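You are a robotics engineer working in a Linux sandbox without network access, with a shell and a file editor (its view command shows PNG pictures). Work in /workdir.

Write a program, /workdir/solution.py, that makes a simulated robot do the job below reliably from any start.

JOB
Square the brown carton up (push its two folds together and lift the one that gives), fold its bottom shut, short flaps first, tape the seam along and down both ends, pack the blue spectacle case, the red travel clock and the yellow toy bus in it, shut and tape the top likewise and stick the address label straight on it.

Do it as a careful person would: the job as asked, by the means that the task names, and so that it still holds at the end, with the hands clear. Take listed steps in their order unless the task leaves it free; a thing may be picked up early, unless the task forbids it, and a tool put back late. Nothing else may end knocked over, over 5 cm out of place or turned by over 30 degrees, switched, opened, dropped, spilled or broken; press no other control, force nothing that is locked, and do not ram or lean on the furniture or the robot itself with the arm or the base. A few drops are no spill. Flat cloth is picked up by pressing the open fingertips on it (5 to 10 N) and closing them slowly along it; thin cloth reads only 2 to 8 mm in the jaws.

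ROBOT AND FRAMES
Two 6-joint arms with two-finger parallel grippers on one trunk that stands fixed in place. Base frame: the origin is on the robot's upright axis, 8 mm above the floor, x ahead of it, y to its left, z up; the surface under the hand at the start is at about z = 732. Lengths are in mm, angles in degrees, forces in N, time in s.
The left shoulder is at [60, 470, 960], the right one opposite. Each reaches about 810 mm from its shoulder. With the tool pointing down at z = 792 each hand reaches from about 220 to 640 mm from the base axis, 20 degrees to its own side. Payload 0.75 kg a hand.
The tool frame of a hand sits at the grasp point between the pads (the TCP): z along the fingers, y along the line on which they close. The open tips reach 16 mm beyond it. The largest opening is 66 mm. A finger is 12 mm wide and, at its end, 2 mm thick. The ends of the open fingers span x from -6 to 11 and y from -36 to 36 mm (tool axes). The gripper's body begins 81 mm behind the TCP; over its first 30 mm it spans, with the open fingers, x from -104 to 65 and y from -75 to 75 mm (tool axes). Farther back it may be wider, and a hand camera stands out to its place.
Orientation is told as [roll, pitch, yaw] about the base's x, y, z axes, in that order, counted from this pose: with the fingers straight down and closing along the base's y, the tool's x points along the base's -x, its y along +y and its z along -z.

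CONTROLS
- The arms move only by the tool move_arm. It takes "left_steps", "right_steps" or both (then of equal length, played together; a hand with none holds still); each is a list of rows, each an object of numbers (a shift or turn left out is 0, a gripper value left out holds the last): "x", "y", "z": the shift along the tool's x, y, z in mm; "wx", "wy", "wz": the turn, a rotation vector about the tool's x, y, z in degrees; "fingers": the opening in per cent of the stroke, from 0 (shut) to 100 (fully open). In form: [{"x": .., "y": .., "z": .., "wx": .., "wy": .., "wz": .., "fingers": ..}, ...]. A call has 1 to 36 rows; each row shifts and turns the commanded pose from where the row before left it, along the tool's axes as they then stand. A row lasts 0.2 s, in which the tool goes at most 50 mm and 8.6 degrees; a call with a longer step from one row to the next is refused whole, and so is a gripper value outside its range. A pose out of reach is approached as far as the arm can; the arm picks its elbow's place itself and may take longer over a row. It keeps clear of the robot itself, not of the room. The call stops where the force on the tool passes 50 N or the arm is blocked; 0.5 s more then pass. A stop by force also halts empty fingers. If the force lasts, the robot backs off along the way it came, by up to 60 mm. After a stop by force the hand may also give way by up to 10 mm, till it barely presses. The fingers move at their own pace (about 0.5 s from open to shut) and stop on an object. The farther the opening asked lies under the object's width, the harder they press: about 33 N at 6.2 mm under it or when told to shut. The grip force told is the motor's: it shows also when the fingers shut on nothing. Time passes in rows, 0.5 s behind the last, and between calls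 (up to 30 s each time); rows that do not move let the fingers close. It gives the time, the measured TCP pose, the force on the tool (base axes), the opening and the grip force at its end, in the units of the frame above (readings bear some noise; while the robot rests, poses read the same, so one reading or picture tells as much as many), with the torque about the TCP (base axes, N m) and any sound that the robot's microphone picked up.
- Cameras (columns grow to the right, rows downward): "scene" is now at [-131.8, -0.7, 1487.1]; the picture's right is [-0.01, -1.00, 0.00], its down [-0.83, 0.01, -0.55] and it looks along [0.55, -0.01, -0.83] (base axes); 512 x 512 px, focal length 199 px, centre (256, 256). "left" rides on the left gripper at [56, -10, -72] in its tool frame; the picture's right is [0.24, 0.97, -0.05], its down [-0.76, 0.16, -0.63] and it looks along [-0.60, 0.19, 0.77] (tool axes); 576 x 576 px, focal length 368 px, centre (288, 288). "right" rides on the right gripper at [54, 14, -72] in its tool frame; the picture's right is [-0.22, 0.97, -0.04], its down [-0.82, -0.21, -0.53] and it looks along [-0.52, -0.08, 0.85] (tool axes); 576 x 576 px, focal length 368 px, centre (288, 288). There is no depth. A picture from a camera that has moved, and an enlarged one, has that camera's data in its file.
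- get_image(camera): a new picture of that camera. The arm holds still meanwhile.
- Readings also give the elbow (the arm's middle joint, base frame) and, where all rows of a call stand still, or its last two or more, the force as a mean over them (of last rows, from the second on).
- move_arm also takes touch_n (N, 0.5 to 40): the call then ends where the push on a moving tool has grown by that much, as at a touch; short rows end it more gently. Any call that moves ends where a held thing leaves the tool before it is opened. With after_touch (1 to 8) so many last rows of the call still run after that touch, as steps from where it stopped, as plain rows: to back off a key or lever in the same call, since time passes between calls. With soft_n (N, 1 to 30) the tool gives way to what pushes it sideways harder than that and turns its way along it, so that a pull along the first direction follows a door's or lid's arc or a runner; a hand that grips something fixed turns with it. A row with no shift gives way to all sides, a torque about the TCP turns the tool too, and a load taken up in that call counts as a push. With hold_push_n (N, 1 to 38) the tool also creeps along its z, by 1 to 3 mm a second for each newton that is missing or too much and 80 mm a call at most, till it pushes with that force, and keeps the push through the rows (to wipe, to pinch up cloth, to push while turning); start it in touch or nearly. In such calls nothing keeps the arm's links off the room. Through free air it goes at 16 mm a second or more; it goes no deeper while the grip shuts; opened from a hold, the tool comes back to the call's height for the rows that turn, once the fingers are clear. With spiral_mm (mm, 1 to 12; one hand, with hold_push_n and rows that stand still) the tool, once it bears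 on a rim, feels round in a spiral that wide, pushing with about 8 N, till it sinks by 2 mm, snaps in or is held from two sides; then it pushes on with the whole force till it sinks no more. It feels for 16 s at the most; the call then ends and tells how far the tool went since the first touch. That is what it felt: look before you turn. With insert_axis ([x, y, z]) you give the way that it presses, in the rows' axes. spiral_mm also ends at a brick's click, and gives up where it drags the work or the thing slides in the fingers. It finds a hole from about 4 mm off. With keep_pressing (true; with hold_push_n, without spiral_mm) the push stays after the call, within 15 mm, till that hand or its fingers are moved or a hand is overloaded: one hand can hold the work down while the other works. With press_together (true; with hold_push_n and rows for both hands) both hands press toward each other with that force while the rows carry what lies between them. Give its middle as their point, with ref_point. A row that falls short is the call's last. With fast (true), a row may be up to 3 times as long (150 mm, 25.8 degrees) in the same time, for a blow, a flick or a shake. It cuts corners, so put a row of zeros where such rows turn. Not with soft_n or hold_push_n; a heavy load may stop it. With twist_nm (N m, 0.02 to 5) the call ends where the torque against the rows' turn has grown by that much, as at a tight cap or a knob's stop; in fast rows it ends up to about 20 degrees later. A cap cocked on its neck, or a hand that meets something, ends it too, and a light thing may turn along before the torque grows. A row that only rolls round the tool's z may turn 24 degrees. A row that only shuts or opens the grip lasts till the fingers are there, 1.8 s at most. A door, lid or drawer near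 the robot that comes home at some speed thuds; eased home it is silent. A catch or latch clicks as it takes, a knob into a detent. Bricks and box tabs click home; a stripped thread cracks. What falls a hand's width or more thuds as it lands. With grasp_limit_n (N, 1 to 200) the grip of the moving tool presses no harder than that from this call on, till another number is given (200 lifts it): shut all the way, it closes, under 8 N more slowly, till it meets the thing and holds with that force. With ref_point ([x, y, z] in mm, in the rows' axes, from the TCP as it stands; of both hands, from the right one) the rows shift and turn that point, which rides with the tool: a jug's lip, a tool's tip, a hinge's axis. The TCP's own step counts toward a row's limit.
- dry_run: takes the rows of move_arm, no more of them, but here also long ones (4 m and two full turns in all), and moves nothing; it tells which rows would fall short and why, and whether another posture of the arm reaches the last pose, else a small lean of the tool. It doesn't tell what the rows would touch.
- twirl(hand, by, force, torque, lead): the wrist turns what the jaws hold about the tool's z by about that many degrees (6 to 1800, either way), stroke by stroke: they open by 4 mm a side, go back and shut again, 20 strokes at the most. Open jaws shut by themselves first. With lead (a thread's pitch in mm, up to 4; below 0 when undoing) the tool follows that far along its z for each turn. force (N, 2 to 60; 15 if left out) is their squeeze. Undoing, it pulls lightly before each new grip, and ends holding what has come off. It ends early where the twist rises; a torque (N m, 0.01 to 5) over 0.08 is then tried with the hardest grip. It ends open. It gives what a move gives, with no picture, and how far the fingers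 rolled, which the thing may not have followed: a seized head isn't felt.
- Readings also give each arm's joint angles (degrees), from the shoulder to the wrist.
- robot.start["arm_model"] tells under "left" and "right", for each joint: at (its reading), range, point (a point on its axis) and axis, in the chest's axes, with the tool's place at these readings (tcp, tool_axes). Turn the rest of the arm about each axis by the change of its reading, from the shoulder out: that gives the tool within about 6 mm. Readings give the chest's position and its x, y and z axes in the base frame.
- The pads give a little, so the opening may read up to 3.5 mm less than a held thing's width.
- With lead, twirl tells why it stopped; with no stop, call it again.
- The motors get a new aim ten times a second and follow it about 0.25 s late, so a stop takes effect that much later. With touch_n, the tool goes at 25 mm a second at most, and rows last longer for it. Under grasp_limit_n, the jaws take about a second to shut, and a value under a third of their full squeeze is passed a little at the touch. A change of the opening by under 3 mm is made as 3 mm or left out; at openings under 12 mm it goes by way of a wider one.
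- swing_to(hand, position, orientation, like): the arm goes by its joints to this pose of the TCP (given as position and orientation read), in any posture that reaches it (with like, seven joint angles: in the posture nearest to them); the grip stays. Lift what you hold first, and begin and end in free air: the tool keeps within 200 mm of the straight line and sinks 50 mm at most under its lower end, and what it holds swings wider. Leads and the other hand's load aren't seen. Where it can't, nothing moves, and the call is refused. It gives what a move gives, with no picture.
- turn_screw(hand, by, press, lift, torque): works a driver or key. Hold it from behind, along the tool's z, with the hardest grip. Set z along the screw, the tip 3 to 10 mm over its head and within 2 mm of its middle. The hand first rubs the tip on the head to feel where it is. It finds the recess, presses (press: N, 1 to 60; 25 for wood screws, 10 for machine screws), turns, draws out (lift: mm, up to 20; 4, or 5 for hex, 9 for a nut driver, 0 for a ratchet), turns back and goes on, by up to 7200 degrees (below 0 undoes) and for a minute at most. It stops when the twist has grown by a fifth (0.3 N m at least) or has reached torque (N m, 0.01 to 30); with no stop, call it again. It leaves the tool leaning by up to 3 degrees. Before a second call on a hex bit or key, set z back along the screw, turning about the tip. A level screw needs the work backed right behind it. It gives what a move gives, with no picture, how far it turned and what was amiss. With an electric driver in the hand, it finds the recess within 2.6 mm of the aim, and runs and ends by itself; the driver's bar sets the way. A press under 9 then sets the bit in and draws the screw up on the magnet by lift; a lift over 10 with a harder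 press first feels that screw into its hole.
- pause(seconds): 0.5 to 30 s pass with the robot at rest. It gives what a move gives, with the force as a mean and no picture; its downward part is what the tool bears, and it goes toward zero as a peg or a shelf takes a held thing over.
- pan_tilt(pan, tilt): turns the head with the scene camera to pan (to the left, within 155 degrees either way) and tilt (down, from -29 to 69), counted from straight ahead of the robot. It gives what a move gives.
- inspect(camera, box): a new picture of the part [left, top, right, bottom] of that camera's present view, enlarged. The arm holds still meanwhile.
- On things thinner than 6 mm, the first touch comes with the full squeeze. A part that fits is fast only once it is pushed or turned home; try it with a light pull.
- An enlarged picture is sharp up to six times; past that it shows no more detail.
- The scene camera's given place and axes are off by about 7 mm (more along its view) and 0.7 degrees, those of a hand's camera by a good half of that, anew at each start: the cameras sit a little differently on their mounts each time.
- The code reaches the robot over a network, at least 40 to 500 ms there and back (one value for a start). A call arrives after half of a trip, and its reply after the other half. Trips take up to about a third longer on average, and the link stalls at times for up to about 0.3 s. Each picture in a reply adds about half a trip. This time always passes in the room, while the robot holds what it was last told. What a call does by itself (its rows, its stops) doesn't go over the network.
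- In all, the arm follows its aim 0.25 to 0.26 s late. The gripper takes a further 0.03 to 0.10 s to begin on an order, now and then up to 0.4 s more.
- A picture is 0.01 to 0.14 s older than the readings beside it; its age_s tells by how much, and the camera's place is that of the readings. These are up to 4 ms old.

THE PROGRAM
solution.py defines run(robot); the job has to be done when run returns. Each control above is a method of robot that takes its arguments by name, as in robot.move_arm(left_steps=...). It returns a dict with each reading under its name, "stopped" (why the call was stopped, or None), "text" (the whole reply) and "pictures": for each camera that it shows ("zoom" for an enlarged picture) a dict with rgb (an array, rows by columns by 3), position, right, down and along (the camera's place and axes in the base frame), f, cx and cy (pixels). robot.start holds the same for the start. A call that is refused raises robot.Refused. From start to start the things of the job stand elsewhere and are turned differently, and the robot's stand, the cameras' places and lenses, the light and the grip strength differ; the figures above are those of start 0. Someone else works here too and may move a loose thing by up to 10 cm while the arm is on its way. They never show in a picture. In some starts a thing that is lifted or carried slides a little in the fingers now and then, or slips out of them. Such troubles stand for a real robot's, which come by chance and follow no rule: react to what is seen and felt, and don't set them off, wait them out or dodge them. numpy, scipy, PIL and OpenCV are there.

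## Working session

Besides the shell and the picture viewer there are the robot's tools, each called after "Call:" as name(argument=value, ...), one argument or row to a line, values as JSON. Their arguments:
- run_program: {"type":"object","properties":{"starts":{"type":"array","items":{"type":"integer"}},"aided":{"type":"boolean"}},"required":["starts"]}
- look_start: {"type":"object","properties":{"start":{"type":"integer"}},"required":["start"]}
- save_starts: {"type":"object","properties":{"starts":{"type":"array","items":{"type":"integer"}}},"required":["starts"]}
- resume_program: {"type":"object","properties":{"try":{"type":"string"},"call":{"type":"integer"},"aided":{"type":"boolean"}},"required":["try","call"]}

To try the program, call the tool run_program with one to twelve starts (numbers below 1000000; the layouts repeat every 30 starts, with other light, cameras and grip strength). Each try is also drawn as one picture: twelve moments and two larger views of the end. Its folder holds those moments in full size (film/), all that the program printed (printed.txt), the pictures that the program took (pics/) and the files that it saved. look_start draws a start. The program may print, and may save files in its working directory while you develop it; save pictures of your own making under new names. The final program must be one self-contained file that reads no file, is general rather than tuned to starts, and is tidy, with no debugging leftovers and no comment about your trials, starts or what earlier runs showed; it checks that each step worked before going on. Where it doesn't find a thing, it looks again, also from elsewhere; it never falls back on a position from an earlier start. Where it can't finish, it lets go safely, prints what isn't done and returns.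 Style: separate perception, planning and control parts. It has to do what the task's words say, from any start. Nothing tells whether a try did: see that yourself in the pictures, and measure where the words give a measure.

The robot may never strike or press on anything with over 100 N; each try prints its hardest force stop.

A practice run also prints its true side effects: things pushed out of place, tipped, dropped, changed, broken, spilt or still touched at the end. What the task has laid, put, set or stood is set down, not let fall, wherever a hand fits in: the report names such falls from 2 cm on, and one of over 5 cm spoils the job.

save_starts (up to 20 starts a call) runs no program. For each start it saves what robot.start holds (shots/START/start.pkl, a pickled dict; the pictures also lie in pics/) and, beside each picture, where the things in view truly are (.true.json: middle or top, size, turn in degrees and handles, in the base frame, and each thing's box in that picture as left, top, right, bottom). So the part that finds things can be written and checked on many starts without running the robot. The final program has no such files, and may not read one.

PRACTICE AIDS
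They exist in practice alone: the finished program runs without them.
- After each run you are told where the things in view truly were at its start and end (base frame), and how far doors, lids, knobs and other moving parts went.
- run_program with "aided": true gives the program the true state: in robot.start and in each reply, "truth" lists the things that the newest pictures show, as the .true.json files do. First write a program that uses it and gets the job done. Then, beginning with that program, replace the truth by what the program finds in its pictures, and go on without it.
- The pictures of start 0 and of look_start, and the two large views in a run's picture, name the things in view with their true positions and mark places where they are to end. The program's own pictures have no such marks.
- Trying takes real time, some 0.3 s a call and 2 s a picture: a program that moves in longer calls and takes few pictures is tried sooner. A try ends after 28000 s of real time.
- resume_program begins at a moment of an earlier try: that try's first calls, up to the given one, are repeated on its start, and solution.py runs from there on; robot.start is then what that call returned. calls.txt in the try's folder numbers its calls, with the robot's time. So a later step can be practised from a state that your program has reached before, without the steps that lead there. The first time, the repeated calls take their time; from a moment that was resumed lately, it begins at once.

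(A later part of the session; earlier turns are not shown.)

```bash
cd /workdir && sed -n 76,177p src/b_robot.py; cat src/m_control.py
```

```text
def link_box(start, end, radius):
    along = unit(end - start)
    axes = rot_z(heading(along)) @ rot_y(heading((along[2], norm(along[:2]))))
    return Box(Pose(start, axes), vec(-radius, -radius, -radius), vec(radius, radius, norm(end - start) + 0.6 * radius))


class Load(namedtuple('Load', 'boxes weight centre contact')):
    """What a hand carries, in tool axes, and the point with which it pushes on things."""

    @classmethod
    def held_by(cls, tool, boxes, weight, contact=None):
        boxes = [box._replace(pose=tool.inverse() @ box.pose) for box in boxes]
        return cls(boxes, weight, boxes[0].corners().mean(0), TIP if contact is None else tool.local(contact))

    def placed(self, tool):
        return [box._replace(pose=tool @ box.pose) for box in self.boxes]


NO_LOAD = Load([], 0.0, TIP, TIP)
NO_PUSH = np.zeros(3)


class Goal(namedtuple('Goal', 'pose width push', defaults=(None, None, NO_PUSH))):
    """Where a hand is to go (None: it stays), its opening (None: as it is) and the force that it is to exert there."""

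    def toward(self, other, share):
        width = None if other.width is None else self.width + share * (other.width - self.width)
        return Goal(self.pose.toward(other.pose, share), width, self.push + share * (other.push - self.push))


def as_goals(way):
    return [Goal(step) if isinstance(step, Pose) else step for step in (way if isinstance(way, list) else [way])]


class Kinematics:
    """One arm: waist, shoulder, elbow and a three-joint wrist."""

    def __init__(self, side):
        self.side = side
        self.sense = -SIDES[side]
        self.shoulder = vec(60, 470 * SIDES[side], 960)

    def chain(self, q):
        """The tool's pose, and for each joint a point on its axis and the axis."""
        s = self.sense
        waist = rot_z(s * q[0])
        elbow = self.shoulder + waist @ rot_y(q[1] + CRANK)[:, 2] * UPPER_ARM
        forearm = waist @ rot_y(q[1] + q[2]) @ rot_z(s * q[3])
        wrist = elbow + forearm[:, 2] * FOREARM
        tool = forearm @ rot_y(q[4]) @ rot_z(s * q[5])
        points = np.array([self.shoulder, self.shoulder, elbow, wrist, wrist, wrist])
        axes = np.array([s * UP, waist[:, 1], waist[:, 1], s * forearm[:, 2], forearm[:, 1], s * tool[:, 2]])
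        return Pose(wrist + tool[:, 2] * HAND, tool), points, axes

    def forward(self, q):
        return self.chain(q)[0]

    def links(self, q):
        """Boxes round the upper arm and the forearm."""
        joints = self.chain(q)[1]
        return [link_box(joints[0], joints[2], 55), link_box(joints[2], joints[3], 36)]

    def inverse(self, pose, near=None):
        """Joint angles for a pose; the elbow comes out straight where it is out of reach."""
        s = self.sense
        w = pose.p - pose.R[:, 2] * HAND - self.shoulder
        d = np.clip(norm(w), 30, UPPER_ARM + FOREARM - 1e-3)
        waist, lean = heading(w), heading((w[2], np.hypot(w[0], w[1])))
        upper = lean - np.degrees(np.arccos((UPPER_ARM ** 2 + d * d - FOREARM ** 2) / (2 * UPPER_ARM * d)))
        fore = lean + np.degrees(np.arccos((FOREARM ** 2 + d * d - UPPER_ARM ** 2) / (2 * FOREARM * d)))
        m = (rot_z(waist) @ rot_y(fore)).T @ pose.R
        q = vec(s * waist, upper - CRANK, fore - upper + CRANK, s * heading(m[:2, 2]),
                np.degrees(np.arccos(np.clip(m[2, 2], -1, 1))), s * heading((-m[2, 0], m[2, 1])))
        flipped = vec(*q[:3], wrap(q[3] + 180), -q[4], wrap(q[5] + 180))
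        if near is not None and np.abs(flipped - near).sum() < np.abs(q - near).sum():
            return flipped
        return q

    @staticmethod
    def margin(q):
        """The degrees left to a joint's end, a straight elbow or a straight wrist; the shoulder's count twice."""
        to_ends = (np.minimum(q - JOINT_RANGE[:, 0], JOINT_RANGE[:, 1] - q) * (1, 2, 1, 1, 1, 1)).min()
        return float(min(to_ends, q[2] - CRANK - 12, abs(q[4]) - 8))

    def lead(self, q, moving, push, load):
        """How far the command must lie beyond the angles q for the soft joints to get there.

        `moving` is each joint's sense of motion, `push` the force that the hand is to exert."""
        tool, points, axes = self.chain(q)

        def torque(point, force):
            return np.einsum('ij,ij->i', np.cross(point - points, force), axes) / 1000

        own = (torque(points[2], 11.8 * UP) * vec(1, 1, 0, 0, 0, 0) + torque(points[3], 6.9 * UP)
               + torque(tool.at((-10, 0, 80 - HAND)), 7.8 * UP))
        added = torque(tool.at(load.centre), load.weight * UP) + torque(tool.at(load.contact), push)
        friction = (FRICTION + LOAD_FRICTION * np.abs(own + added)) * moving
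        return SAG * own + friction + np.degrees(added / STIFFNESS)


# ======================================================================================
# Control
# ======================================================================================

class Arm(Kinematics):
    """What is known of one arm: its readings, where it is meant to be, and the command that holds it there."""

    def __init__(self, side, calibration, reply):
        super().__init__(side)
        self.calibration, self.load = calibration, NO_LOAD
        self.read(reply)
        self.forget_command()
        self.opening = self.width

    def read(self, reply):
        turn = Rotation.from_euler('xyz', reply[self.side + '_orientation'], degrees=True).as_matrix()
        reading = Pose(vec(*reply[self.side + '_position']), turn @ TOOL_DOWN)
        self.q_read = self.inverse(reading, np.delete(reply[self.side + '_joint angles'], 2))
        self.width = reply[self.side + '_gripper_width']
        self.force = vec(*reply[self.side + '_force'])

    def forget_command(self):
        """After a stop the command is only roughly known, till the next swing sets it anew."""
        self.command, self.sure = self.forward(self.q_read), False
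        self.q_aim, self.moving, self.push = self.q_read, np.zeros(6), NO_PUSH

    @property
    def zeros(self):
        return self.calibration.joints(self.side)

    @property
    def q(self):
        return self.q_read + self.zeros

    @property
    def pose(self):
        return self.forward(self.q)

    @property
    def tip(self):
        return self.pose.at(TIP)

    @property
    def aim(self):
        return self.forward(self.q_aim + self.zeros)

    @property
    def shortfall(self):
        """The way from the fingertips to where they are meant to be."""
        return self.aim.at(TIP) - self.tip

    def solids(self):
        return hand_solids(self.pose, self.width) + [link.corners() for link in self.links(self.q)]

    def boxes(self):
        return hand_boxes(self.pose) + self.links(self.q) + self.load.placed(self.pose)

    def command_for(self, pose, push, moving):
        q = self.inverse(pose, self.q_aim) - self.zeros
        return self.forward(q + self.lead(q, moving, push, self.load))

    def next_row(self, pose, width, push):
        q = self.inverse(pose, self.q_aim) - self.zeros
        self.moving = np.clip(self.moving + (q - self.q_aim) / 0.15, -1, 1)
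        command = self.command_for(pose, push, self.moving)
        step = self.command.inverse() @ command
        shift, turn = step.p, to_rotvec(step.R)
        shift, turn = shift / max(1.0, norm(shift) / 49), turn / max(1.0, norm(turn) / 8.4)
        self.command, self.q_aim, self.push = self.command @ Pose(shift, from_rotvec(turn)), q, push
        row = dict(zip(('x', 'y', 'z', 'wx', 'wy', 'wz'), np.round((*shift, *turn), 4).tolist()))
        if width is not None:
            self.opening, row['fingers'] = width, float(np.clip(100 * width / WIDEST, 0, 100))
        return row


class Rig:
    """The robot's controls, with the sag and the friction of the soft joints allowed for."""

    def __init__(self, robot):
        self.robot = robot
        self.calibration = Calibration()
        self.arms = {side: Arm(side, self.calibration, robot.start) for side in SIDES}
        self.wide_view = None
        self.heard = []

    def _take(self, reply):
        for arm in self.arms.values():
            arm.read(reply)
        self.heard += re.findall(r'\w+', ' '.join(re.findall(r'heard: (.*)', reply['text'])))
        return reply

    def _rows(self, goals, step, turn):
        """Rows that take the hands through their goals side by side."""
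        rows = {side: [] for side in goals}
        for index in range(max(map(len, goals.values()))):
            legs, count = [], 1
            for side, own in goals.items():
                arm, goal = self.arms[side], own[min(index, len(own) - 1)]
                end = goal._replace(pose=goal.pose or arm.aim)
                legs.append((arm, Goal(arm.aim, arm.opening, arm.push), end))
                distance, angle = arm.command.gap(arm.command_for(end.pose, end.push, arm.moving))
                count = max(count, int(np.ceil(max(distance / step, angle / turn))))
            for share in np.arange(1, count + 1) / count:
                for arm, start, end in legs:
                    rows[arm.side].append(arm.next_row(*start.toward(end, share)))
        return rows

    def move(self, step=36.0, turn=7.0, rest=0, **orders):
        """Lead one hand or both (left=..., right=...) through poses or goals; False if that was stopped.

        Other orders are passed on to the robot."""
        goals = {side: as_goals(orders.pop(side)) for side in SIDES if side in orders}
        rows = {side: own + [{'x': 0.0}] * rest for side, own in self._rows(goals, step, turn).items()}
        for first in range(0, len(next(iter(rows.values()))), 36):
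            part = {side + '_steps': own[first:first + 36] for side, own in rows.items()}
            reply = self._take(self.robot.move_arm(**part, **orders))
            if reply['stopped']:
                for side in SIDES if 'measured one' in reply['stopped'] else goals:
                    self.arms[side].forget_command()
                return False
            for side in goals:
                self.arms[side].sure &= side + ' hand out of reach' not in reply['text'] and 'hold_push_n' not in orders
        return True

    def grip(self, **widths):
        """Set the jaws of one hand or both, with the arms at rest."""
        return self.move(rest=2, **{side: Goal(None, width, self.arms[side].push) for side, width in widths.items()})

    def swing(self, side, pose):
        """Go to a pose in free air by the robot's own means, which also sets the command anew."""
        arm = self.arms[side]
        q = arm.inverse(pose) - arm.zeros
        moving = np.clip(q - arm.q_read, -1, 1)
        command = arm.forward(q + arm.lead(q, moving, NO_PUSH, arm.load))
        orientation = Rotation.from_matrix(command.R @ TOOL_DOWN).as_euler('xyz', degrees=True)
        try:
            reply = self._take(self.robot.swing_to(hand=side, position=command.p.tolist(),
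                                                   orientation=orientation.tolist(), like=np.insert(q, 2, 0).tolist()))
        except self.robot.Refused:
            return False
        arm.forget_command()
        if not reply['stopped']:
            arm.command, arm.sure, arm.q_aim, arm.moving = command, True, q, moving
        return arm.sure

    def turn_head(self, pan, tilt):
        self._take(self.robot.pan_tilt(pan=pan, tilt=tilt))
        self._take(self.robot.pause(seconds=0.5))
        self.wide_view = Picture.from_reply(self.robot.get_image(camera='scene')['pictures']['scene'])

    def raw_view(self, point, reach):
        """An enlarged picture of what lies within some mm of a point, with the camera as it is told."""
        size = self.wide_view.rgb.shape[0]
        half = int(np.clip(reach * self.wide_view.scale(point), 30, size / 2))
        left, top = np.clip(self.wide_view.project(point).astype(int) - half, 0, size - 2 * half).tolist()
        reply = self.robot.inspect(camera='scene', box=[left, top, left + 2 * half, top + 2 * half])
        return Picture.from_reply(reply['pictures']['zoom'])

    def view(self, point, reach):
        """The same with the calibrated camera, and the mask of what the robot itself hides."""
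        picture = self.raw_view(point, reach).corrected(self.calibration.camera)
        solids = [solid for arm in self.arms.values() for solid in arm.solids()]
        picture.hidden = picture.cover(solids + TRUNK_SOLIDS, 1 + 4 * picture.scale(point))
        return picture

    def hand_view(self, side):
        """A picture from a hand's camera, likewise."""
        arm, picture = self.arms[side], Picture.from_reply(self.robot.get_image(camera=side)['pictures'][side])
        picture.camera = arm.pose @ arm.forward(arm.q_read).inverse() @ picture.camera
        picture.hidden = picture.cover(hand_solids(arm.pose, arm.width)[:2] + TRUNK_SOLIDS, 15)
        return picture
```

```bash
cd /workdir && cat src/n_hands.py; cat src/z_dev.py
```

```text
def persistent(step):
    """Make a step begin anew after a mishap, a few times over."""
    @functools.wraps(step)
    def attempts(worker, *arguments):
        for tries_left in range(11, -1, -1):
            try:
                return step(worker, *arguments)
            except Mishap as mishap:
                if not tries_left:
                    raise Trouble(str(mishap)) from None
                print(f'Once more, since {mishap}.')
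                worker.back_off()
    return attempts


class Worker:
    """The skills that the steps of the job share: going about safely, and looking again."""

    HEAD = (-15, 53)

    def __init__(self, robot):
        self.rig = Rig(robot)
        self.arms = self.rig.arms
        self.scene = Scene(self.rig.calibration, self.rig.view)
        self.held, self.stood_back = {}, False

    def gap_to_other(self, side, pose, width):
        arm = self.arms[side]
        room = Room(side, self.arms[OTHER[side]].boxes(), arm.width if width is None else width, arm.load)
        return room.gaps(arm.inverse(pose)).min()

    def travel(self, side, pose, width=None):
        """Take a hand through free air to a pose."""
        arm, scene = self.arms[side], self.scene
        if self.gap_to_other(side, pose, width) < 5 and not self.arms[OTHER[side]].push.any():
            self.park(OTHER[side])
        for _ in range(3):
            boxes = scene.boxes() + [scene.top()] + self.arms[OTHER[side]].boxes()
            boxes += [] if Carton in scene.taken else [scene.carton.box]
            path = Room(side, boxes, max(arm.width, width or 0), arm.load).route(arm.q, pose)
            arrived = self.rig.move(**{side: [Goal(step, width) for step in path]})
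            self.check_hold(side)
            if arrived and (arm.sure or self.rig.swing(side, pose)):
                return
        raise Trouble(f'the {side} hand does not get to its place')

    def travel_both(self, goals):
        for side in sorted(goals, key=lambda side: -self.gap_to_other(side, *goals[side][:2])):
            self.travel(side, *goals[side][:2])

    def shift(self, shifts, width=None, **options):
        """Move hands straight by so much from where they are meant to be."""
        return self.rig.move(**options, **{side: Goal(self.arms[side].aim.shifted(shift), width)
                                           for side, shift in shifts.items()})

    def set_down(self, side, pose, slide):
        """Lower a load till the table takes it over; it may have slid in the jaws by up to so many mm."""
        arm = self.arms[side]
        for height in np.arange(slide, -5, -5):
            if not self.rig.move(step=6, **{side: pose.shifted(height * UP)}) or arm.shortfall[2] < -3:
                break

    def withdraw(self, side, height):
        self.rig.move(step=15, **{side: raised(side, self.arms[side].aim, height)})

    def back_off(self):
        """Raise the hands that are at the carton."""
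        box = self.scene.carton.box
        for side, arm in reversed(self.arms.items()):
            lowest = arm.pose.at(arm.load.contact)
            if box.distance(lowest) < 25:
                self.rig.move(step=10, **{side: Goal()})
                self.withdraw(side, box.corners()[:, 2].max() + 40 - lowest[2])

    def park(self, *sides):
        for side in sides:
            if self.arms[side].pose.gap(PARKED[side])[0] > 20:
                self.travel(side, PARKED[side])

    def from_elsewhere(self, look, free_hands=()):
        """Repeat a look till it finds something: with the hands out of the way, then with the head turned."""
        found = look()
        self.stood_back = not found
        if not found:
            self.park(*free_hands)
            found = look()
        if not found:
            for pan in (14, -14):
                self.rig.turn_head(self.HEAD[0] + pan, self.HEAD[1])
                found = found or look()
            self.rig.turn_head(*self.HEAD)
        return found

    def peek_for(self, side, kind):
        """Look for a thing with a hand's camera: where it was, and along the robot's own front."""
        scene = self.scene
        spots = [thing.middle for thing in scene.lying([kind])]
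        for spot in spots + [vec(210, SIDES[side] * y, scene.table) for y in (350, 150, -50)]:
            plan = plan_peek(scene, side, spot)
            if plan:
                self.travel(side, plan.option[0], WIDEST)
                if scene.find_in(self.rig.hand_view(side), kind, spot, 160):
                    return scene.things[kind]
        raise Trouble(f'the {kind.name} is nowhere to be seen')

    def find(self, kind):
        side = 'right' if kind is GUN else 'left'
        self.park(side)
        thing = self.from_elsewhere(lambda: self.scene.look_for(kind), SIDES)
        return thing or self.peek_for(side, kind)

    def find_carton(self, guess, free_hands=SIDES, **latitude):
        self.scene.carton = guess
        carton = self.from_elsewhere(lambda: self.scene.look_at_carton(guess, **latitude), free_hands)
        if not carton:
            raise Trouble('the carton is not to be seen in the shape that it should have')
        return carton

    def check_unmoved(self, seen, planned):
        """Make sure that the last look left both a thing and the hands where they were expected."""
        moved, turned = seen.gap(planned)
        if moved > 10 or turned > 8 or self.stood_back:
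            raise Mishap('a thing is not where it was')

    def survey(self):
        if not self.from_elsewhere(lambda: self.scene.survey() is None):
            raise Trouble(f'the {self.scene.survey() or "table"} is nowhere to be seen')
        for kind in ITEMS:
            if kind not in self.scene.things:
                self.peek_for('left', kind)

    def drag(self, ways, force=5):
        """Slide something over the table under the shut fingers. The robot keeps the push even, or they would wedge."""
        self.travel_both({side: Goal(way[0], 0) for side, way in ways.items()})
        self.rig.move(step=8, **{side: [way[1], Goal(way[1], None, -3 * UP)] for side, way in ways.items()})
        self.rig.move(step=6, rest=2, hold_push_n=force,
                      **{side: Goal(end, None, 0.8 * force * (end.p - start.p) / max(start.gap(end)[0], 20) - 3 * UP)
                         for side, (_, start, *_, end, _) in ways.items()})
        self.rig.move(step=10, **{side: way[-2:] for side, way in ways.items()})

    def grasp(self, side, what, load, width):
        """Shut the jaws on a thing of about some width."""
        self.rig.grip(**{side: 0})
        self.held[side] = what, width
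        self.scene.taken.add(what)
        self.check_hold(side)
        self.arms[side].load = load

    def check_hold(self, side):
        if side in self.held:
            arm, (what, width) = self.arms[side], self.held[side]
            if not 0.7 * width - 1.5 < arm.width < 1.15 * width + 2:
                self.scene.suppose_under(what, arm.pose.at(arm.load.centre))
                self.release(side, WIDEST)
                raise Mishap(f'the {side} hand has missed or lost what it was to hold')

    def release(self, side, width):
        self.arms[side].load = NO_LOAD
        self.scene.taken.discard(self.held.pop(side)[0])
        self.rig.move(rest=1, **{side: Goal()})
        self.rig.grip(**{side: width})

    def straddle(self, side, kind, pose, width):
        """Bring the open fingers down on either side of a thing."""
        self.travel(side, from_above(pose)[0], width)
        if self.scene.is_gone(kind):
            raise Mishap(f'the {kind.name} is not where it was')
        if not self.rig.move(step=8, touch_n=15, **{side: pose}) or self.arms[side].shortfall[2] < -6:
            self.withdraw(side, 80)
            raise Mishap(f'a finger came down on the {kind.name}')

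    def pick_up(self, thing, grasp):
        """Take an item in the left hand."""
        self.scene.things[thing.kind] = thing
        pose = thing.pose @ grasp
        self.straddle('left', thing.kind, pose, WIDEST)
        self.grasp('left', thing.kind, Load.held_by(pose, [thing.box], ITEM_WEIGHT), thing.size[1])
        self.shift({'left': 50 * UP}, step=12)
        self.check_hold('left')

    def put_down(self, thing, place, grasp):
        self.travel('left', (place @ grasp).shifted(30 * UP))
        self.set_down('left', place @ grasp, 9)
        self.release('left', WIDEST)
        self.scene.things[thing.kind] = thing._replace(pose=place)
        self.withdraw('left', 60)
        self.find(thing.kind)

    def pull_nearer(self, thing):
        """Slide an item to where it can be picked up, or put aside another one that hinders this."""
        scene, plan = self.scene, plan_pull(self.scene, thing)
        if plan:
            moved, way = plan.option
            self.drag({'left': way})
            scene.things[thing.kind] = moved
            return
        for other in scene.lying(ITEMS):
            if plan_pull(scene.imagined(without=other.kind), thing) and plan_aside(scene, other):
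                return self.put_aside(other.kind)
        raise Trouble(f'the {thing.kind.name} is out of reach')

    @persistent
    def put_aside(self, kind):
        """Bring an item to a free place on the left, within easy reach."""
        thing = self.find(kind)
        plan = plan_aside(self.scene, thing)
        if not plan:
            self.pull_nearer(thing)
            raise Mishap(f'the {kind.name} had to be pulled nearer')
        grasp, place = plan.option
        self.pick_up(thing, grasp)
        self.put_down(thing, place, grasp)

    def clear_site(self, options, slacks):
        """Choose among some places for the carton, and put aside the items that are in the way there."""
        for _ in range(5):
            place, in_the_way = choose_place(self.scene, options, slacks).needed
            in_the_way += hemmed_in(self.scene, place)
            log('site', f0([*place.base.p[:2], place.base.yaw]), *[k.name.split()[1] for k in in_the_way])
            if not in_the_way:
                return place
            self.put_aside(in_the_way[0])
        raise Trouble('there is no room to work on the table')

    def show_fingers(self):
        """Show the fingertips to the head's camera in several postures."""
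        seen = dict.fromkeys(SIDES, 0)
        for pair in SHOWN:
            poses = {side: tip_pose(place[:3], tool_axes(*place[3:])) for side, place in zip(SIDES, pair)}
            poses = {side: pose for side, pose in poses.items()
                     if Room(side, self.scene.boxes()).gaps(self.arms[side].inverse(pose)).min() > 25}
            if len(poses) < 2 or min(seen.values()) >= 5:
                continue
            self.travel_both({side: Goal(pose, WIDEST) for side, pose in poses.items()})
            left, right = (arm.tip for arm in self.arms.values())
            picture = self.rig.raw_view((left + right) / 2, norm(left - right) / 2 + 100)
            for side, arm in self.arms.items():
                seen[side] += self.rig.calibration.see_fingers(picture, side, arm.q_read, arm.width)
        if min(seen.values()) < 2:
            raise Trouble('the fingertips are not to be seen')
        self.rig.calibration.solve()

    def touch_table(self, side, near):
        arm, plan = self.arms[side], plan_touch(self.scene, side, near)
        if not plan:
            return
        pose, first = plan.option[0], 8 if self.rig.calibration.touches else 28
        self.travel(side, pose.shifted(75 * UP), 0)
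        if self.rig.move(step=5, touch_n=15, **{side: pose.shifted(first * UP)}):
            for height in range(first - 4, -60, -4):
                before = arm.tip[2]
                self.rig.move(**{side: pose.shifted(height * UP)})
                if before - arm.tip[2] < 1.5 and arm.shortfall[2] < -3.5:
                    self.rig.calibration.touch(side, arm.q_read)
                    break
        self.rig.move(**{side: pose.shifted(75 * UP)})

    def get_ready(self):
        """Find the things, and bring camera, arms and table into one frame."""
        for side in SIDES:
            self.rig.swing(side, PARKED[side])
        self.rig.turn_head(*self.HEAD)
        self.survey()
        self.show_fingers()
        for side, places in (('right', ((380, -40), (330, -480))), ('left', ((330, 260), (340, 0)))):
            for near in places:
                self.touch_table(side, near)
            self.park(side)
        if not self.rig.calibration.touches:
            raise Trouble('the table is not to be felt')
        self.survey()




# ------------------------------------------------------------------ development harness
import pickle, json, base64, time, sys, zlib
from PIL import Image
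LOG=open('log.txt','w',buffering=1)
def f1(v): return np.round(np.asarray(v, float), 1).tolist()
def f0(v): return np.round(np.asarray(v, float)).astype(int).tolist()
_print=print
def log(*a): _print(*a,file=LOG)
def print(*a): log('PRINT',*a); _print(*a)
def plain(o):
    return pickle.dumps(o)
class Spy:
    def __init__(s,robot,n=0):
        s.r=robot; s.n=n; s.start=robot.start; s.Refused=robot.Refused; s.T={}; s.t=robot.start.get('clock',0); s.fresh={}
    def __getattr__(s,name):
        def call(**k):
            try: r=getattr(s.r,name)(**k)
            except s.Refused as e:
                s.n+=1; log(f'#{s.n} REFUSED',name,e); raise
            s.n+=1; s.t=r.get('clock',s.t)
            t=r.get('truth') or []
            if r.get('pictures'):
                s.fresh={x['name']:x for x in (t['things'] if isinstance(t,dict) else t)}; s.T.update(s.fresh)
            extra=[l for l in r['text'].split('\n') if 'reach' in l or 'heard' in l]
            if r['stopped'] or extra: log(f'#{s.n} !!',name,(r['stopped'] or '')[:150],[e[:170] for e in extra])
            return r
        return call
def short(n): return ''.join(w[0] for w in n.split()[2:])
def truth_line(T):
    c=T.get('brown carton',{})
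    return ' '.join(f"{short(n)}={t['now']:.0f}" for n,t in sorted(T.items()) if 'now' in t and abs(t['now'])>1.5)+f" {c.get('centre','')} {c.get('yaw','')} {c.get('tilt','')}"
def save_pic(rig,p,tag):
    name=f'p{rig.robot.n:03d}_{tag}'
    Image.fromarray(p.rgb).save(name+'.png')
    pickle.dump(dict(cam=tuple(p.camera),f=p.focal,c=p.centre,hidden=np.packbits(p.hidden) if getattr(p,'hidden',None) is not None else None,truth=rig.robot.fresh,table=rig.calibration.table,errors=rig.calibration.errors,
        arms={h:(a.q_read,a.width) for h,a in rig.arms.items()}),open(name+'.pkl','wb'))
_raw,_view,_move=Rig.raw_view,Rig.view,Rig.move
def _raw2(s,*a):
    p=_raw(s,*a)
    if sys._getframe(1).f_code.co_name!='view': save_pic(s,p,'raw')
    return p
def _view2(s,*a):
    dump(JOB,s.robot.n)
    p=_view(s,*a); f=sys._getframe(1); tag=f.f_code.co_name.strip('<>_'); save_pic(s,p,tag); log(f'#{s.robot.n} t={s.robot.t:.0f} view {tag}<{f.f_back.f_code.co_name}',truth_line(s.robot.fresh)); return p
def _move2(s,*a,**k):
    ok=_move(s,*a,**k); f=sys._getframe(1)
    if f.f_code.co_name in ('grip','shift'): f=f.f_back
    if f.f_code.co_name!='travel' or max(norm(x.shortfall) for h,x in s.arms.items() if h in k)>8:
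        log(f'#{s.robot.n} {f.f_code.co_name}',*[f"{h[0].upper()} {f0(x.tip)} sf{f0(x.shortfall)} F{f0(x.force)} w{x.width:.0f}".replace(', ',',') for h,x in s.arms.items() if h in k])
    return ok
_hv=Rig.hand_view
def _hv2(s,side):
    dump(JOB,s.robot.n); p=_hv(s,side); save_pic(s,p,'hand'); log(f'#{s.robot.n} hand view'); return p
Rig.hand_view=_hv2
_view2.__name__='view'
Rig.raw_view,Rig.view,Rig.move=_raw2,_view2,_move2

class _P(pickle.Pickler):
    def persistent_id(s,o):
        if isinstance(o,Spy): return 'robot'
        if isinstance(o,Kind) or (isinstance(o,type) and globals().get(o.__name__) is o): return next(k for k,v in globals().items() if v is o)
class _U(pickle.Unpickler):
    def persistent_load(s,k): return s.spy if k=='robot' else globals()[k]
def dump(job,name):
    job.rig.wide_view.rgb=job.rig.wide_view.rgb[:,:1]*0
    with open(f'cp_{name}.pkl','wb') as f: _P(f).dump((job.rig.robot.n,job.__dict__))
def checkpoint(job,name):
    dump(job,name)
    log(f'== {name} done #{job.rig.robot.n} t={job.rig.robot.t:.0f}')
_look=Scene.look_at_carton; _quality=Edges.quality
def _quality2(s,l):
    r=_quality(s,l); s.last=r; Edges.last=r; return r
def _look2(s,*a,**k):
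    c=_look(s,*a,**k); pickle.dump([[tuple(x.base),*x[1:]] for x in (a[0],c or a[0])]+[{n:v for n,v in k.items() if n!='shapes'}],open(f'p{s.view.__self__.robot.n:03d}.fit','wb'))
    log('  carton q=%.2f len=%.0f'%Edges.last,*((f0(c.panels()[0].corners().mean(0)),'yaw %.1f corner %.1f'%(c.base.yaw,c.corner),f0(c.flaps)) if c else ('NONE',))); return c
Scene.look_at_carton=_look2; Edges.quality=_quality2
def run(robot):
    import io, traceback
    global JOB
    spy=Spy(robot); job=JOB=Job(spy)
    if STATE:
        u=_U(io.BytesIO(zlib.decompress(base64.b64decode(STATE)))); u.spy=spy; spy.n,d=u.load(); job.__dict__.update(d)
        for a in job.arms.values(): a.__dict__.setdefault('opening',a.width)
    for name in DEV_STEPS:
        try: (getattr(job,name) if hasattr(job,name) else lambda: globals()[name](job))()
        except Exception as e:
            log(traceback.format_exc()); print('FAILED',name,f'#{spy.n}',repr(e)[:150]); break
        checkpoint(job,name)
```

```bash
cd /workdir && cat dev/sub.py && python3 - <<'E'
import sys; sys.path.insert(0,'dev')
from sub import *
sub('j_', """        flap, depth = Flap(carton, SHORT_FLAPS[side], 1), PINCH_DEPTH if side in pinching else 4
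""", """        flap, pinches = Flap(carton, SHORT_FLAPS[side], 1), side in pinching
        depth, widths = PINCH_DEPTH if pinches else 4, pinches * np.array([0] * 5 + [45] + [WIDEST] * 6)
""")
sub('j_', "zip(spots, [0] * 6 + [30] + [WIDEST] * 5)]", "zip(spots, widths)]")
sub('j_', """    \"\"\"One hand keeps its short flap down, which would jam the long ones, while the other folds its long flap.\"\"\"
""", """    \"\"\"One hand keeps its short flap down, which would jam the long ones, while the other folds its long flap.

    The holder's fingers lie so flat that they bear on the end wall, which holds the carton in place.\"\"\"
""")
sub('j_', """            for lean in (36, 30, 42, 24):
                above, down = pressing(carton.rim.at((-88 * sign, 34 * sign, -3)),
                                       tool_axes(inward(carton.base, side), lean), 36, -8 * UP, 95)
""", """            for lean in (56, 50, 62, 44):
                above, down = pressing(carton.rim.at((-84 * sign, 34 * sign, (lean - 70) / 2)),
                                       tool_axes(inward(carton.base, side), lean), 26, -8 * UP, 95)
""")
sub('j_', "choose_ways(ways, boxes, 36), carton, holder)", "choose_ways(ways, boxes, 26), carton, holder)")
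E
cat src/h_plan.py; export OMP_NUM_THREADS=1; time python3 dev/sim.py square_up: 0 3 22 15 2>&1 | tail -20
```

```text
def sub(f,a,b,n=1):
    import glob
    f=glob.glob('/workdir/src/'+f+'*')[0]; s=open(f).read(); assert s.count(a)>=1 and (n==0 or s.count(a)==n),(f,s.count(a),a); open(f,'w').write(s.replace(a,b))
def between(f,a,b,new):
    import glob
    f=glob.glob('/workdir/src/'+f+'*')[0]; s=open(f).read(); i=s.index(a); j=s.index(b,i+1) if b else len(s); open(f,'w').write(s[:i]+new+s[j:])
# ======================================================================================
# Planning: room for an arm
# ======================================================================================

def around(*ranges):
    """All combinations of some values, each range given with its best value first; the best come first."""
    ranks = grid(*[np.arange(len(values)) for values in ranges])
    order = np.argsort(((ranks / np.maximum(ranks.max(0), 2)) ** 2).sum(1), kind='stable')
    return [tuple(values[k] for values, k in zip(ranges, rank)) for rank in ranks[order]]


def either_way(reach, step):
    return sorted(steps(reach, step), key=abs)


class Choice(namedtuple('Choice', 'option slack')):
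    """An option with its slack: 1 or more is ample, at 0 or less it will not do and the choice is false."""

    def __bool__(self):
        return bool(self.slack > 0)

    @property
    def needed(self):
        """The option, where the job cannot go on without one."""
        if not self:
            raise Trouble('there is no room for the hands')
        return self.option


def best_of(options, slack):
    """The first option with ample slack. The more fair ones have been seen, the less will do."""
    best, fair = Choice(None, 0.0), 0
    for option in options:
        choice = Choice(option, slack(option))
        best = max(best, choice, key=lambda each: each.slack)
        if best.slack * (1 + fair / 4) >= 1:
            break
        fair += bool(choice)
    return best


def least(slacks):
    """Make one slack of those that a generator yields, ending at the first that will not do."""
    def slack(option):
        lowest = 1.0
        for value in slacks(option):
            lowest = min(lowest, float(value))
            if lowest <= 0:
                break
        return lowest
    return slack


class Room:
    """What one arm, with its hand and its load, has to keep clear of."""

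    def __init__(self, side, boxes, width=WIDEST, load=NO_LOAD):
        self.arm, self.blocks = Kinematics(side), Blocks(boxes)
        self.hand = np.vstack([hand_points(round(width))] + [edge_points(box.corners(), 35) for box in load.boxes])

    def gaps(self, q):
        tool, joints, _ = self.arm.chain(q)
        ends = link_box(joints[2], joints[3], 32).corners()
        forearm = np.linspace(ends[::2], ends[1::2], 8).reshape(-1, 3)
        return self.blocks.gaps(np.vstack([tool.at(self.hand), forearm]))

    def slack(self, way, gap=12.0):
        """1 or more where a way is well within reach and clear by the gap, 0 or less where it is not at all."""
        angles = [self.arm.inverse(goal.pose) for goal in as_goals(way)]
        slack = min(map(self.arm.margin, angles)) / 12
        if slack <= 0 or np.abs(np.diff(angles, axis=0)).max(initial=0) > 170:
            return 0.0
        return min(slack, min(self.gaps(q).min() for q in angles) / gap)

    def choose(self, options, gap=12.0):
        """The best of some ways."""
        return best_of(options, lambda way: self.slack(way, gap))

    def _raised(self, q, shift):
        raised = self.arm.inverse(self.arm.forward(q).shifted(shift), q)
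        raised[2] = max(raised[2], CRANK + 20)
        return raised if self.arm.margin(raised) > 0 and np.abs(raised - q).max() < 60 else vec(*raised[:3], *q[3:])

    def _detours(self, start, goal):
        yield []
        for lift in (50, 100, 170, 250):
            first, last = self._raised(start, lift * UP), self._raised(goal, lift * UP)
            yield from ([last], [first], [first, last])
        chance = np.random.default_rng(0)
        for _ in range(150):
            first, middle, last = (self._raised(q, chance.uniform((-spread, -spread, 0), (spread, spread, 2 * spread)))
                                   for q, spread in ((start, 60), ((start + goal) / 2, 170), (goal, 60)))
            yield [first, middle, last]

    def _spaced(self, corners):
        path = []
        for a, b in zip(corners, corners[1:]):
            poses = [self.arm.forward(q) for q in np.linspace(a, b, 5)]
            rows = max(np.max(np.divide(p.gap(n), (32, 6.4))) for p, n in zip(poses, poses[1:])) * 4
            path += list(np.linspace(a, b, int(max(rows, np.abs(b - a).max() / 12)) + 2)[1:])
        return path

    def route(self, start, pose):
        """Poses that lead from some joint angles to a pose, giving all things a berth."""
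        goal = self.arm.inverse(pose)
        ends = [(self.arm.forward(q).p, self.gaps(q)) for q in (start, goal)]

        def is_clear(q, slope, berth):
            here = self.arm.forward(q).p
            needed = np.min([gaps - 5 + slope * norm(here - end) for end, gaps in ends], 0)
            return (self.gaps(q) >= np.minimum(needed, berth)).all()

        for care in ((0.25, 30), (0, 30), (0, 14), (0, 3)):
            for detour in self._detours(start, goal):
                path = self._spaced([start, *detour, goal])
                if all(is_clear(q, *care) for q in path):
                    return [self.arm.forward(q) for q in path]
        raise Trouble(f'there is no free way for the {self.arm.side} hand')


def raised(side, pose, height):
    """A pose with the fingertips straight above another's, and the hand leaning as far as its reach asks."""
    arm, tip = Kinematics(side), pose.at(TIP) + height * UP
    outward = rot_z(heading(tip - arm.shoulder))
    poses = [tip_pose(tip, outward @ rot_y(-lean) @ outward.T @ pose.R) for lean in range(0, 25, 3)]
    return best_of(poses, lambda each: arm.margin(arm.inverse(each)) / 6).option or poses[0]


def choose_ways(ways, boxes, width=WIDEST):
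    """For each hand the best of the ways that ways(side) yields."""
    chosen, slack = {}, 1.0
    for side in SIDES:
        choice = Room(side, boxes, width).choose(ways(side))
        if not choice:
            return choice
        chosen[side], slack = choice.option, min(slack, choice.slack)
    return Choice(chosen, slack)


0 7s sim837 [395, -90, -44]   
real	0m7.653s
user	0m7.521s
sys	0m0.066s
```

```bash
cd /workdir && python3 build.py shut_top 078_start22 pack; export OMP_NUM_THREADS=1; (python3 dev/sim.py square_up: all > tmp/simall.txt 2>&1 &) ; cat dev/sim.py | head -70
```

```text
/workdir/runs/078_start22 ['#380']
"""kinematic dry run on the true layouts: sim.py STEPS STARTS [-v]"""
import sys,time,traceback,types; sys.path.insert(0,'/workdir/dev')
import lib
from lib import *
DB=pickle.load(open('/workdir/dev/db.pkl','rb')); V='-v' in sys.argv
SAID=[]
lib.log=print if V else (lambda *a:SAID.append(' '.join(map(str,a))) if a[0] in os.environ.get('SAY','').split() else None); lib.truth_line=lambda T:''; lib.print=lib.log
Kinematics.lead=lambda s,*a:np.zeros(6)
class Fake:
    class Refused(Exception): pass
    def __init__(s,st):
        s.start=pickle.load(open(f'/workdir/shots/{st}/start.pkl','rb')); s.fresh={}; s.rows=0; s.notes=[]; s.z=DB[st]['z']
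        s.q={h:six(s.start[h+'_joint angles']) for h in SIDES}; s.p={h:Kinematics(h).forward(s.q[h]) for h in SIDES}; s.w=dict.fromkeys(SIDES,66.); s.start=s.rep()
    def rep(s):
        r=dict(s.start); r['pictures']=dict.fromkeys(('zoom','scene'),s.start['pictures']['scene']); r['stopped']=None; r['text']='heard: rip\nheard: snap'
        for h in SIDES:
            p=Kinematics(h).forward(s.q[h]); p=p.shifted(UP*max(0,s.z-p.at(TIP)[2]))
            r[h+'_position']=list(p.p); r[h+'_orientation']=list(Rotation.from_matrix(p.R@TOOL_DOWN).as_euler('xyz',degrees=True)); r[h+'_joint angles']=np.insert(s.q[h],2,0); r[h+'_gripper_width']=s.w[h]
        return r
    def where(s): return '>'.join(f.name for f in traceback.extract_stack() if '_all' in f.filename and f.name not in ('move','attempts'))
    def put(s,h,p,near,jump):
        K=Kinematics(h); q=K.inverse(p,near); s.p[h]=p
        if K.margin(q)<-3: s.notes.append(f'REACH {h} {s.where()}'); lib.log('reach',f0(q))
        elif jump and np.abs(q-s.q[h]).max()>35: s.notes.append(f'JUMP {h} {s.where()}')
        s.q[h]=q
    def swing_to(s,hand,position,orientation,like): s.put(hand,Pose(vec(*position),R_from_rpy(orientation)),six(like),False); return s.rep()
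    def move_arm(s,**k):
        n=max(len(k.get(h+'_steps',[])) for h in SIDES); s.rows+=n+4
        for i in range(n):
            hs=[h for h in SIDES if h+'_steps' in k]
            for h in hs:
                r=k[h+'_steps'][i]; s.put(h,s.p[h]@Pose(vec(*[r.get(a,0) for a in 'xyz']),from_rotvec([r.get('w'+a,0) for a in 'xyz'])),s.q[h],True)
                if 'fingers' in r: s.w[h]=r['fingers']*.66
            if s.job.scene.things and i%2==(n-1)%2:
                for h in hs:
                    o=Kinematics(OTHER[h]); qo=s.q[OTHER[h]]; g=Room(h,s.job.scene.fixtures()+hand_boxes(o.forward(qo))[:4]+o.links(qo),s.w[h]).gaps(s.q[h])
                    if g.min()<2 and not (g.argmin()==2 and 'take_label' in s.where()): s.notes.append(f"HIT {h} {'leaflet feeder label plate baseL baseR rail motor bracket camera upper fore'.split()[g.argmin()]} {s.where()}")
        return s.rep()
    def inspect(s,**k): return {'pictures':s.rep()['pictures']}
    get_image=inspect
    def __getattr__(s,n): return lambda **k:s.rep()
lib._move=Rig.move
for a in sys.argv[3:]:
    if a.endswith('.py'): exec(open(a).read(),vars(lib))
def make(st):
    job=Job(Fake(st)); job.rig.robot.job=job; d=DB[st]; sc=job.scene; z=d['z']
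    def survey():
        for n,v in d.items():
            if n.isupper(): k=getattr(lib,n); sc.things[k]=Thing(k,upright(v[0],v[1],z,v[2]),vec(v[3],v[3],v[4]),0)
        sc.carton=Carton.flat(upright(*d['carton'][:2],z,d['carton'][2]))
    def look(guess,**k): sc.carton=guess; return guess
    sc.survey=survey; sc.look_for=lambda k,*a,**kw:sc.things[k]; sc.look_at_carton=look
    c=job.rig.calibration; c.table=z; c.see_fingers=lambda *a:True; c.solve=lambda:None
    job.rig.turn_head(0,0); survey()
    exec(open('/workdir/dev/stubs.py').read(),{**vars(lib),'job':job,'sc':sc,'lib':lib})
    return job
def one(st):
    SAID.clear(); job=make(st); t=time.time(); names=sys.argv[1].split(','); out=''
    if ':' in names[0]:
        N=[n for n,_ in Job.STEPS]; lo,hi=names[0].split(':'); names=N[N.index(lo) if lo else 0:N.index(hi)+1 if hi else None]
    if names[0]!='get_ready': [job.rig.swing(h,PARKED[h]) for h in SIDES]
    for n in names:
        try: (getattr(job,n) if hasattr(job,n) else lambda:getattr(lib,n)(job))(); lib.log('==',n,f0(job.scene.carton.base.p[:2]),round(job.scene.carton.base.yaw))
        except Trouble as e: out=f'TROUBLE {e} @'+'>'.join(f.name for f in traceback.extract_tb(e.__traceback__)[1:] if f.name!='attempts'); break
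    c=job.scene.carton.base
    return f'{st} {time.time()-t:.0f}s sim{job.rig.robot.rows*.2:.0f} {f0([*c.p[:2],c.yaw])} {" ".join(SAID)} {out} '+'; '.join(dict.fromkeys(job.rig.robot.notes))
if __name__=='__main__':
    import multiprocessing as mp
    S=range(30) if sys.argv[2]=='all' else eval(sys.argv[2]+',')
    for r in (map(one,S) if V else mp.Pool(2).imap(one,S)): print(r,flush=True)
```

Call:
resume_program(
  try="078_start22",
  call=380,
  aided=true,
)

```text
start 22: the program ran to its end; ended at 1163 s after 64 calls; force stops 0; side effects: none; picture: runs/082_start22/film.png
truly, at the start (base frame, mm): brown carton middle [442.0, -37.0, 741.0], turned -98.0 degrees; blue spectacle case middle [206.0, 353.0, 757.0], turned 89.0 degrees; brown carton inside top [398.0, -31.0, 813.0], turned -98.0 degrees; red travel clock middle [299.0, 363.0, 752.0], turned 169.0 degrees; yellow toy bus middle [257.0, 120.0, 760.0], turned 8.0 degrees; address label middle [486.0, 161.0, 815.0], turned -65.0 degrees; red tape gun middle [445.0, -460.0, 768.0], turned 57.0 degrees; label feeder middle [510.0, 172.0, 777.0], turned -65.0 degrees; brown carton left bottom flap middle [366.0, 9.0, 747.0], turned to 0.0 degrees (shut 90.0, open 0.0); brown carton right wall middle [418.0, -210.0, 744.0], turned to 2.0 degrees (shut 90.0, open 0.0); brown carton left wall middle [447.0, -2.0, 747.0], turned to 2.0 degrees (shut 90.0, open 0.0); brown carton right top flap middle [500.0, -222.0, 744.0], turned to -0.0 degrees (shut 90.0, open 0.0); brown carton front bottom flap middle [357.0, -25.0, 741.0], turned to 0.0 degrees (shut 90.0, open 0.0); brown carton back wall middle [423.0, -175.0, 750.0], turned to 178.0 degrees (shut 90.0, open 0.0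); brown carton back top flap middle [508.0, -187.0, 750.0], turned to 0.0 degrees (shut 90.0, open 0.0); brown carton back bottom flap middle [337.0, -163.0, 750.0], turned to 0.0 degrees (shut 90.0, open 0.0)
truly, at the end (base frame, mm): brown carton middle [450.0, -41.0, 792.0], turned -48.0 degrees; blue spectacle case middle [425.0, -82.0, 764.0], turned -49.0 degrees; red travel clock middle [395.0, -90.0, 798.0], turned 36.0 degrees; address label middle [486.0, 161.0, 815.0], turned -65.0 degrees; red tape gun middle [449.0, -455.0, 768.0], turned 56.0 degrees
truly, parts that move: brown carton left bottom flap turns from 90 (shut) to 0 (open) degrees: 0 at the start, 0 to 89.8 on the way, 89.7 at the end; brown carton right wall turns from 90 (shut) to 0 (open) degrees: 2 at the start, 2 to 88.7 on the way, 88.7 at the end; brown carton left wall turns from 90 (shut) to 0 (open) degrees: 2 at the start, 2 to 88.7 on the way, 88.7 at the end; brown carton right top flap turns from 90 (shut) to 0 (open) degrees: -0 at the start, -0 to 113.9 on the way, 87.4 at the end; brown carton front bottom flap turns from 90 (shut) to 0 (open) degrees: 0 at the start, 0 to 90.1 on the way, 90 at the end; brown carton back wall turns from 90 (shut) to 0 (open) degrees: 178 at the start, 91.3 to 178 on the way, 91.3 at the end; brown carton back top flap turns from 90 (shut) to 0 (open) degrees: 0 at the start, -34 to 90.3 on the way, 45.2 at the end; brown carton back bottom flap turns from 90 (shut) to 0 (open) degrees: 0 at the start, 0 to 90.1 on the way, 90 at the end
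```

```bash
cd /workdir && cut -c1-170 runs/082_start22/log.txt; cat tmp/simall.txt
```

```text
#383 t=1030 view look_at_carton<_look2 btf=-34 bw=91 fbf=90 ftf=-33 lbf=90 lw=89 rbf=90 rw=89 [454.0, -40.0, 792.0] -48.0 90
  carton q=0.24 len=2855 [348, -138, 794] yaw -47.1 corner 91.5 [-36, 1, -34, 1]
#384 push_through L [314,12,888] sf[2,-1,-2] F[0,0,1] w0 R [490,-180,886] sf[2,1,0] F[1,1,2] w0
#385 push_through L [325,4,889] sf[-2,-2,-2] F[-1,2,0] w0 R [481,-172,890] sf[3,1,-3] F[3,2,0] w0
#386 push_through L [325,5,880] sf[-1,-2,-2] F[0,-1,0] w0 R [481,-172,880] sf[3,0,-1] F[1,1,0] w0
#387 push_through L [339,-12,877] sf[1,-3,0] F[-6,7,1] w0 R [472,-161,879] sf[-4,8,-2] F[5,-2,0] w0
#388 push_through L [336,-8,868] sf[-1,-1,-5] F[0,0,3] w44 R [467,-157,873] sf[-9,14,-4] F[7,-4,1] w0
#389 push_through L [336,-8,868] sf[-1,-1,-5] F[0,0,3] w44 R [465,-155,871] sf[-7,12,-2] F[7,-3,1] w0
#390 push_through L [336,-8,868] sf[-1,-1,-5] F[-1,1,3] w44 R [464,-155,871] sf[-6,12,-2] F[6,-4,0] w0
#391 push_through L [336,-8,868] sf[-1,-1,-5] F[-2,0,3] w44 R [463,-155,870] sf[-5,12,-1] F[7,-5,1] w0
#392 push_through L [336,-8,859] sf[-2,1,-8] F[0,0,8] w66 R [456,-147,856] sf[-3,10,3] F[6,-3,4] w0
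#393 push_through L [338,-10,846] sf[-2,0,-7] F[0,-1,7] w66 R [453,-145,843] sf[-3,11,4] F[4,0,4] w0
#394 push_through L [337,-10,810] sf[-1,0,-4] F[0,0,6] w66 R [453,-145,834] sf[-2,11,3] F[1,-3,5] w0
#395 push_through L [336,-9,808] sf[-2,0,-2] F[3,-4,2] w66 R [453,-145,833] sf[0,9,4] F[1,0,5] w0
#396 bend_flaps L [335,-7,807] sf[-1,-1,-1] F[1,-2,2] w12
#397 bend_flaps L [334,-6,805] sf[0,-3,1] F[1,-2,0] w66
#398 bend_flaps L [341,-14,917] sf[-1,-1,-4] F[1,0,-1] w66 R [446,-131,923] sf[1,0,-2] F[1,1,0] w0
#401 t=1061 view look_at_carton<_look2  [454.0, -42.0, 792.0] -49.0 90
  carton q=0.25 len=3451 [346, -138, 794] yaw -48.1 corner 91.2 [-35, 65, -34, 94]
#404 t=1076 view look_at_carton<_look2 btf=-34 bw=91 fbf=90 ftf=-33 ltf=89 lw=89 rbf=90 rtf=60 rw=89 [454.0, -42.0, 792.0] -49.0 90
  carton q=0.25 len=3449 [346, -138, 794] yaw -48.3 corner 91.2 [-35, 65, -34, 94]
#405 push_through L [539,-47,947] sf[0,2,-2] F[-4,3,-1] w0 R [425,-175,838] sf[5,0,-1] F[-2,0,7] w26
#406 push_through L [537,-46,878] sf[1,1,-1] F[0,0,2] w0 R [425,-175,838] sf[4,0,0] F[-2,0,18] w26
#407 push_through L [530,-52,883] sf[-1,-1,-4] F[4,-4,0] w0 R [425,-175,838] sf[4,0,0] F[-2,-1,19] w26
#408 push_through L [507,-73,896] sf[-6,-5,-5] F[2,2,-1] w0 R [425,-175,838] sf[4,0,0] F[-2,-2,19] w26
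#409 push_through L [488,-91,900] sf[-3,-1,-10] F[1,3,0] w0 R [425,-175,838] sf[4,0,0] F[-2,-1,18] w26
#410 push_through L [479,-101,897] sf[-2,1,-9] F[2,2,4] w0 R [425,-175,838] sf[4,0,0] F[-2,0,19] w26
#411 push_through L [473,-105,890] sf[-4,-1,-9] F[3,2,5] w0 R [425,-175,838] sf[4,0,0] F[-2,-1,19] w26
#412 push_through L [470,-108,879] sf[-7,-4,-7] F[3,2,7] w0 R [425,-175,838] sf[4,0,0] F[-1,-1,18] w26
#413 push_through L [469,-106,874] sf[-6,-6,-2] F[3,2,6] w0 R [425,-175,838] sf[4,0,0] F[-2,0,18] w26
#414 push_through L [464,-110,863] sf[-5,-6,-1] F[3,0,7] w0 R [425,-175,838] sf[4,0,0] F[-2,-1,19] w26
#415 push_through L [462,-111,851] sf[-6,-7,-3] F[4,-4,8] w0 R [425,-174,838] sf[4,0,0] F[-1,-1,18] w26
#416 bend_flaps L [484,-93,937] sf[0,-1,-4] F[1,0,-1] w0 R [427,-174,936] sf[3,-1,-3] F[0,0,-2] w26
#419 t=1110 view look_at_carton<_look2  [454.0, -42.0, 792.0] -49.0 90
  carton q=0.26 len=3140 [346, -139, 794] yaw -48.1 corner 91.8 [-34, 87, 44, 93]
#422 t=1124 view look_at_carton<_look2 btf=-34 bw=91 fbf=90 ftf=44 ltf=89 lw=89 rbf=90 rtf=85 rw=89 [454.0, -42.0, 792.0] -49.0 90
  carton q=0.25 len=2914 [346, -139, 794] yaw -48.1 corner 91.8 [-34, 87, 44, 93]
#423 push_through L [468,-25,889] sf[0,-1,-1] F[0,-1,1] w0 R [297,-179,947] sf[1,1,-2] F[-3,-1,0] w0
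#424 push_through L [460,-32,890] sf[-1,-1,1] F[2,-2,0] w0 R [297,-179,947] sf[1,1,-2] F[-1,-2,0] w0
#425 push_through L [460,-32,890] sf[0,-1,1] F[-1,-2,-1] w0 R [297,-179,947] sf[1,1,-2] F[0,-1,0] w0
#426 push_through L [446,-46,891] sf[-1,-1,-1] F[-1,2,-1] w0 R [297,-179,947] sf[1,1,-2] F[-2,-2,0] w0
#427 push_through L [437,-57,892] sf[-1,2,-5] F[1,0,1] w0 R [297,-179,947] sf[1,1,-2] F[-2,-1,0] w0
#428 push_through L [428,-61,883] sf[0,-1,-2] F[0,0,2] w0 R [297,-179,947] sf[1,1,-2] F[-2,-1,-1] w0
#429 push_through L [420,-63,870] sf[2,-4,2] F[0,0,3] w0 R [297,-179,947] sf[1,1,-2] F[-1,0,-1] w0
#430 push_through L [417,-67,860] sf[1,-4,2] F[1,3,5] w0 R [297,-179,947] sf[1,1,-2] F[-1,-1,0] w0
#431 push_through L [416,-68,850] sf[-1,-5,-2] F[-2,5,14] w0 R [297,-179,947] sf[1,1,-2] F[-1,-1,0] w0
#432 push_through L [416,-68,850] sf[0,-5,-2] F[5,-1,17] w0 R [297,-178,878] sf[1,-1,0] F[0,-1,1] w0
#433 push_through L [416,-68,850] sf[0,-5,-2] F[4,0,18] w0 R [306,-172,880] sf[1,2,-1] F[-2,-2,0] w0
#434 push_through L [416,-68,850] sf[0,-5,-2] F[4,0,17] w0 R [333,-147,891] sf[2,1,0] F[-4,-3,0] w0
#435 push_through L [416,-68,850] sf[0,-5,-2] F[5,-1,17] w0 R [350,-132,891] sf[1,0,0] F[-4,-3,0] w0
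#436 push_through L [416,-68,850] sf[0,-5,-2] F[4,-2,16] w0 R [357,-125,887] sf[2,1,1] F[-6,-5,2] w0
#437 push_through L [416,-68,850] sf[0,-5,-2] F[5,-2,16] w0 R [363,-119,881] sf[4,3,0] F[-6,-5,4] w0
#438 push_through L [416,-68,850] sf[0,-5,-2] F[5,-2,15] w0 R [369,-114,871] sf[4,3,1] F[-6,-6,5] w0
#439 push_through L [416,-68,850] sf[0,-5,-2] F[5,-2,16] w0 R [373,-110,860] sf[5,3,2] F[-5,-4,5] w0
#440 push_through L [416,-68,850] sf[-1,-5,-2] F[4,-1,16] w0 R [374,-109,849] sf[6,4,-1] F[-2,-6,12] w0
#441 bend_flaps L [443,-48,936] sf[-1,-1,-4] F[0,-1,-1] w0 R [351,-129,933] sf[2,-1,0] F[2,1,-1] w0
#444 t=1162 view look_at_carton<_look2  [450.0, -41.0, 792.0] -48.0 90
  carton q=0.30 len=2676 [342, -138, 794] yaw -47.1 corner 91.0 [45, 90, 53, 91]
== shut_top done #444 t=1162
0 7s sim837 [395, -90, -44]   
1 26s sim921 [350, -150, -39]   
2 11s sim909 [410, -130, -44]   
3 19s sim923 [365, -170, -44]   
4 10s sim885 [380, -70, -44]   
5 26s sim906 [350, -150, -39]   
6 13s sim821 [425, -90, -44]   
7 11s sim833 [395, -90, -44]   
8 17s sim841 [425, -90, -49]   
9 50s sim973 [335, -230, -44]   
10 9s sim881 [395, -90, -44]   
11 17s sim931 [365, -90, -49]   
12 9s sim848 [395, -90, -44]   
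13 7s sim879 [395, -90, -44]   
14 7s sim858 [395, -90, -44]   
15 26s sim960 [335, -150, -44]   
16 10s sim974 [395, -90, -44]   
17 9s sim912 [395, -130, -44]   
18 37s sim1045 [415, -230, -44]   
19 9s sim881 [395, -90, -44]   
20 16s sim867 [425, -90, -44]   
```

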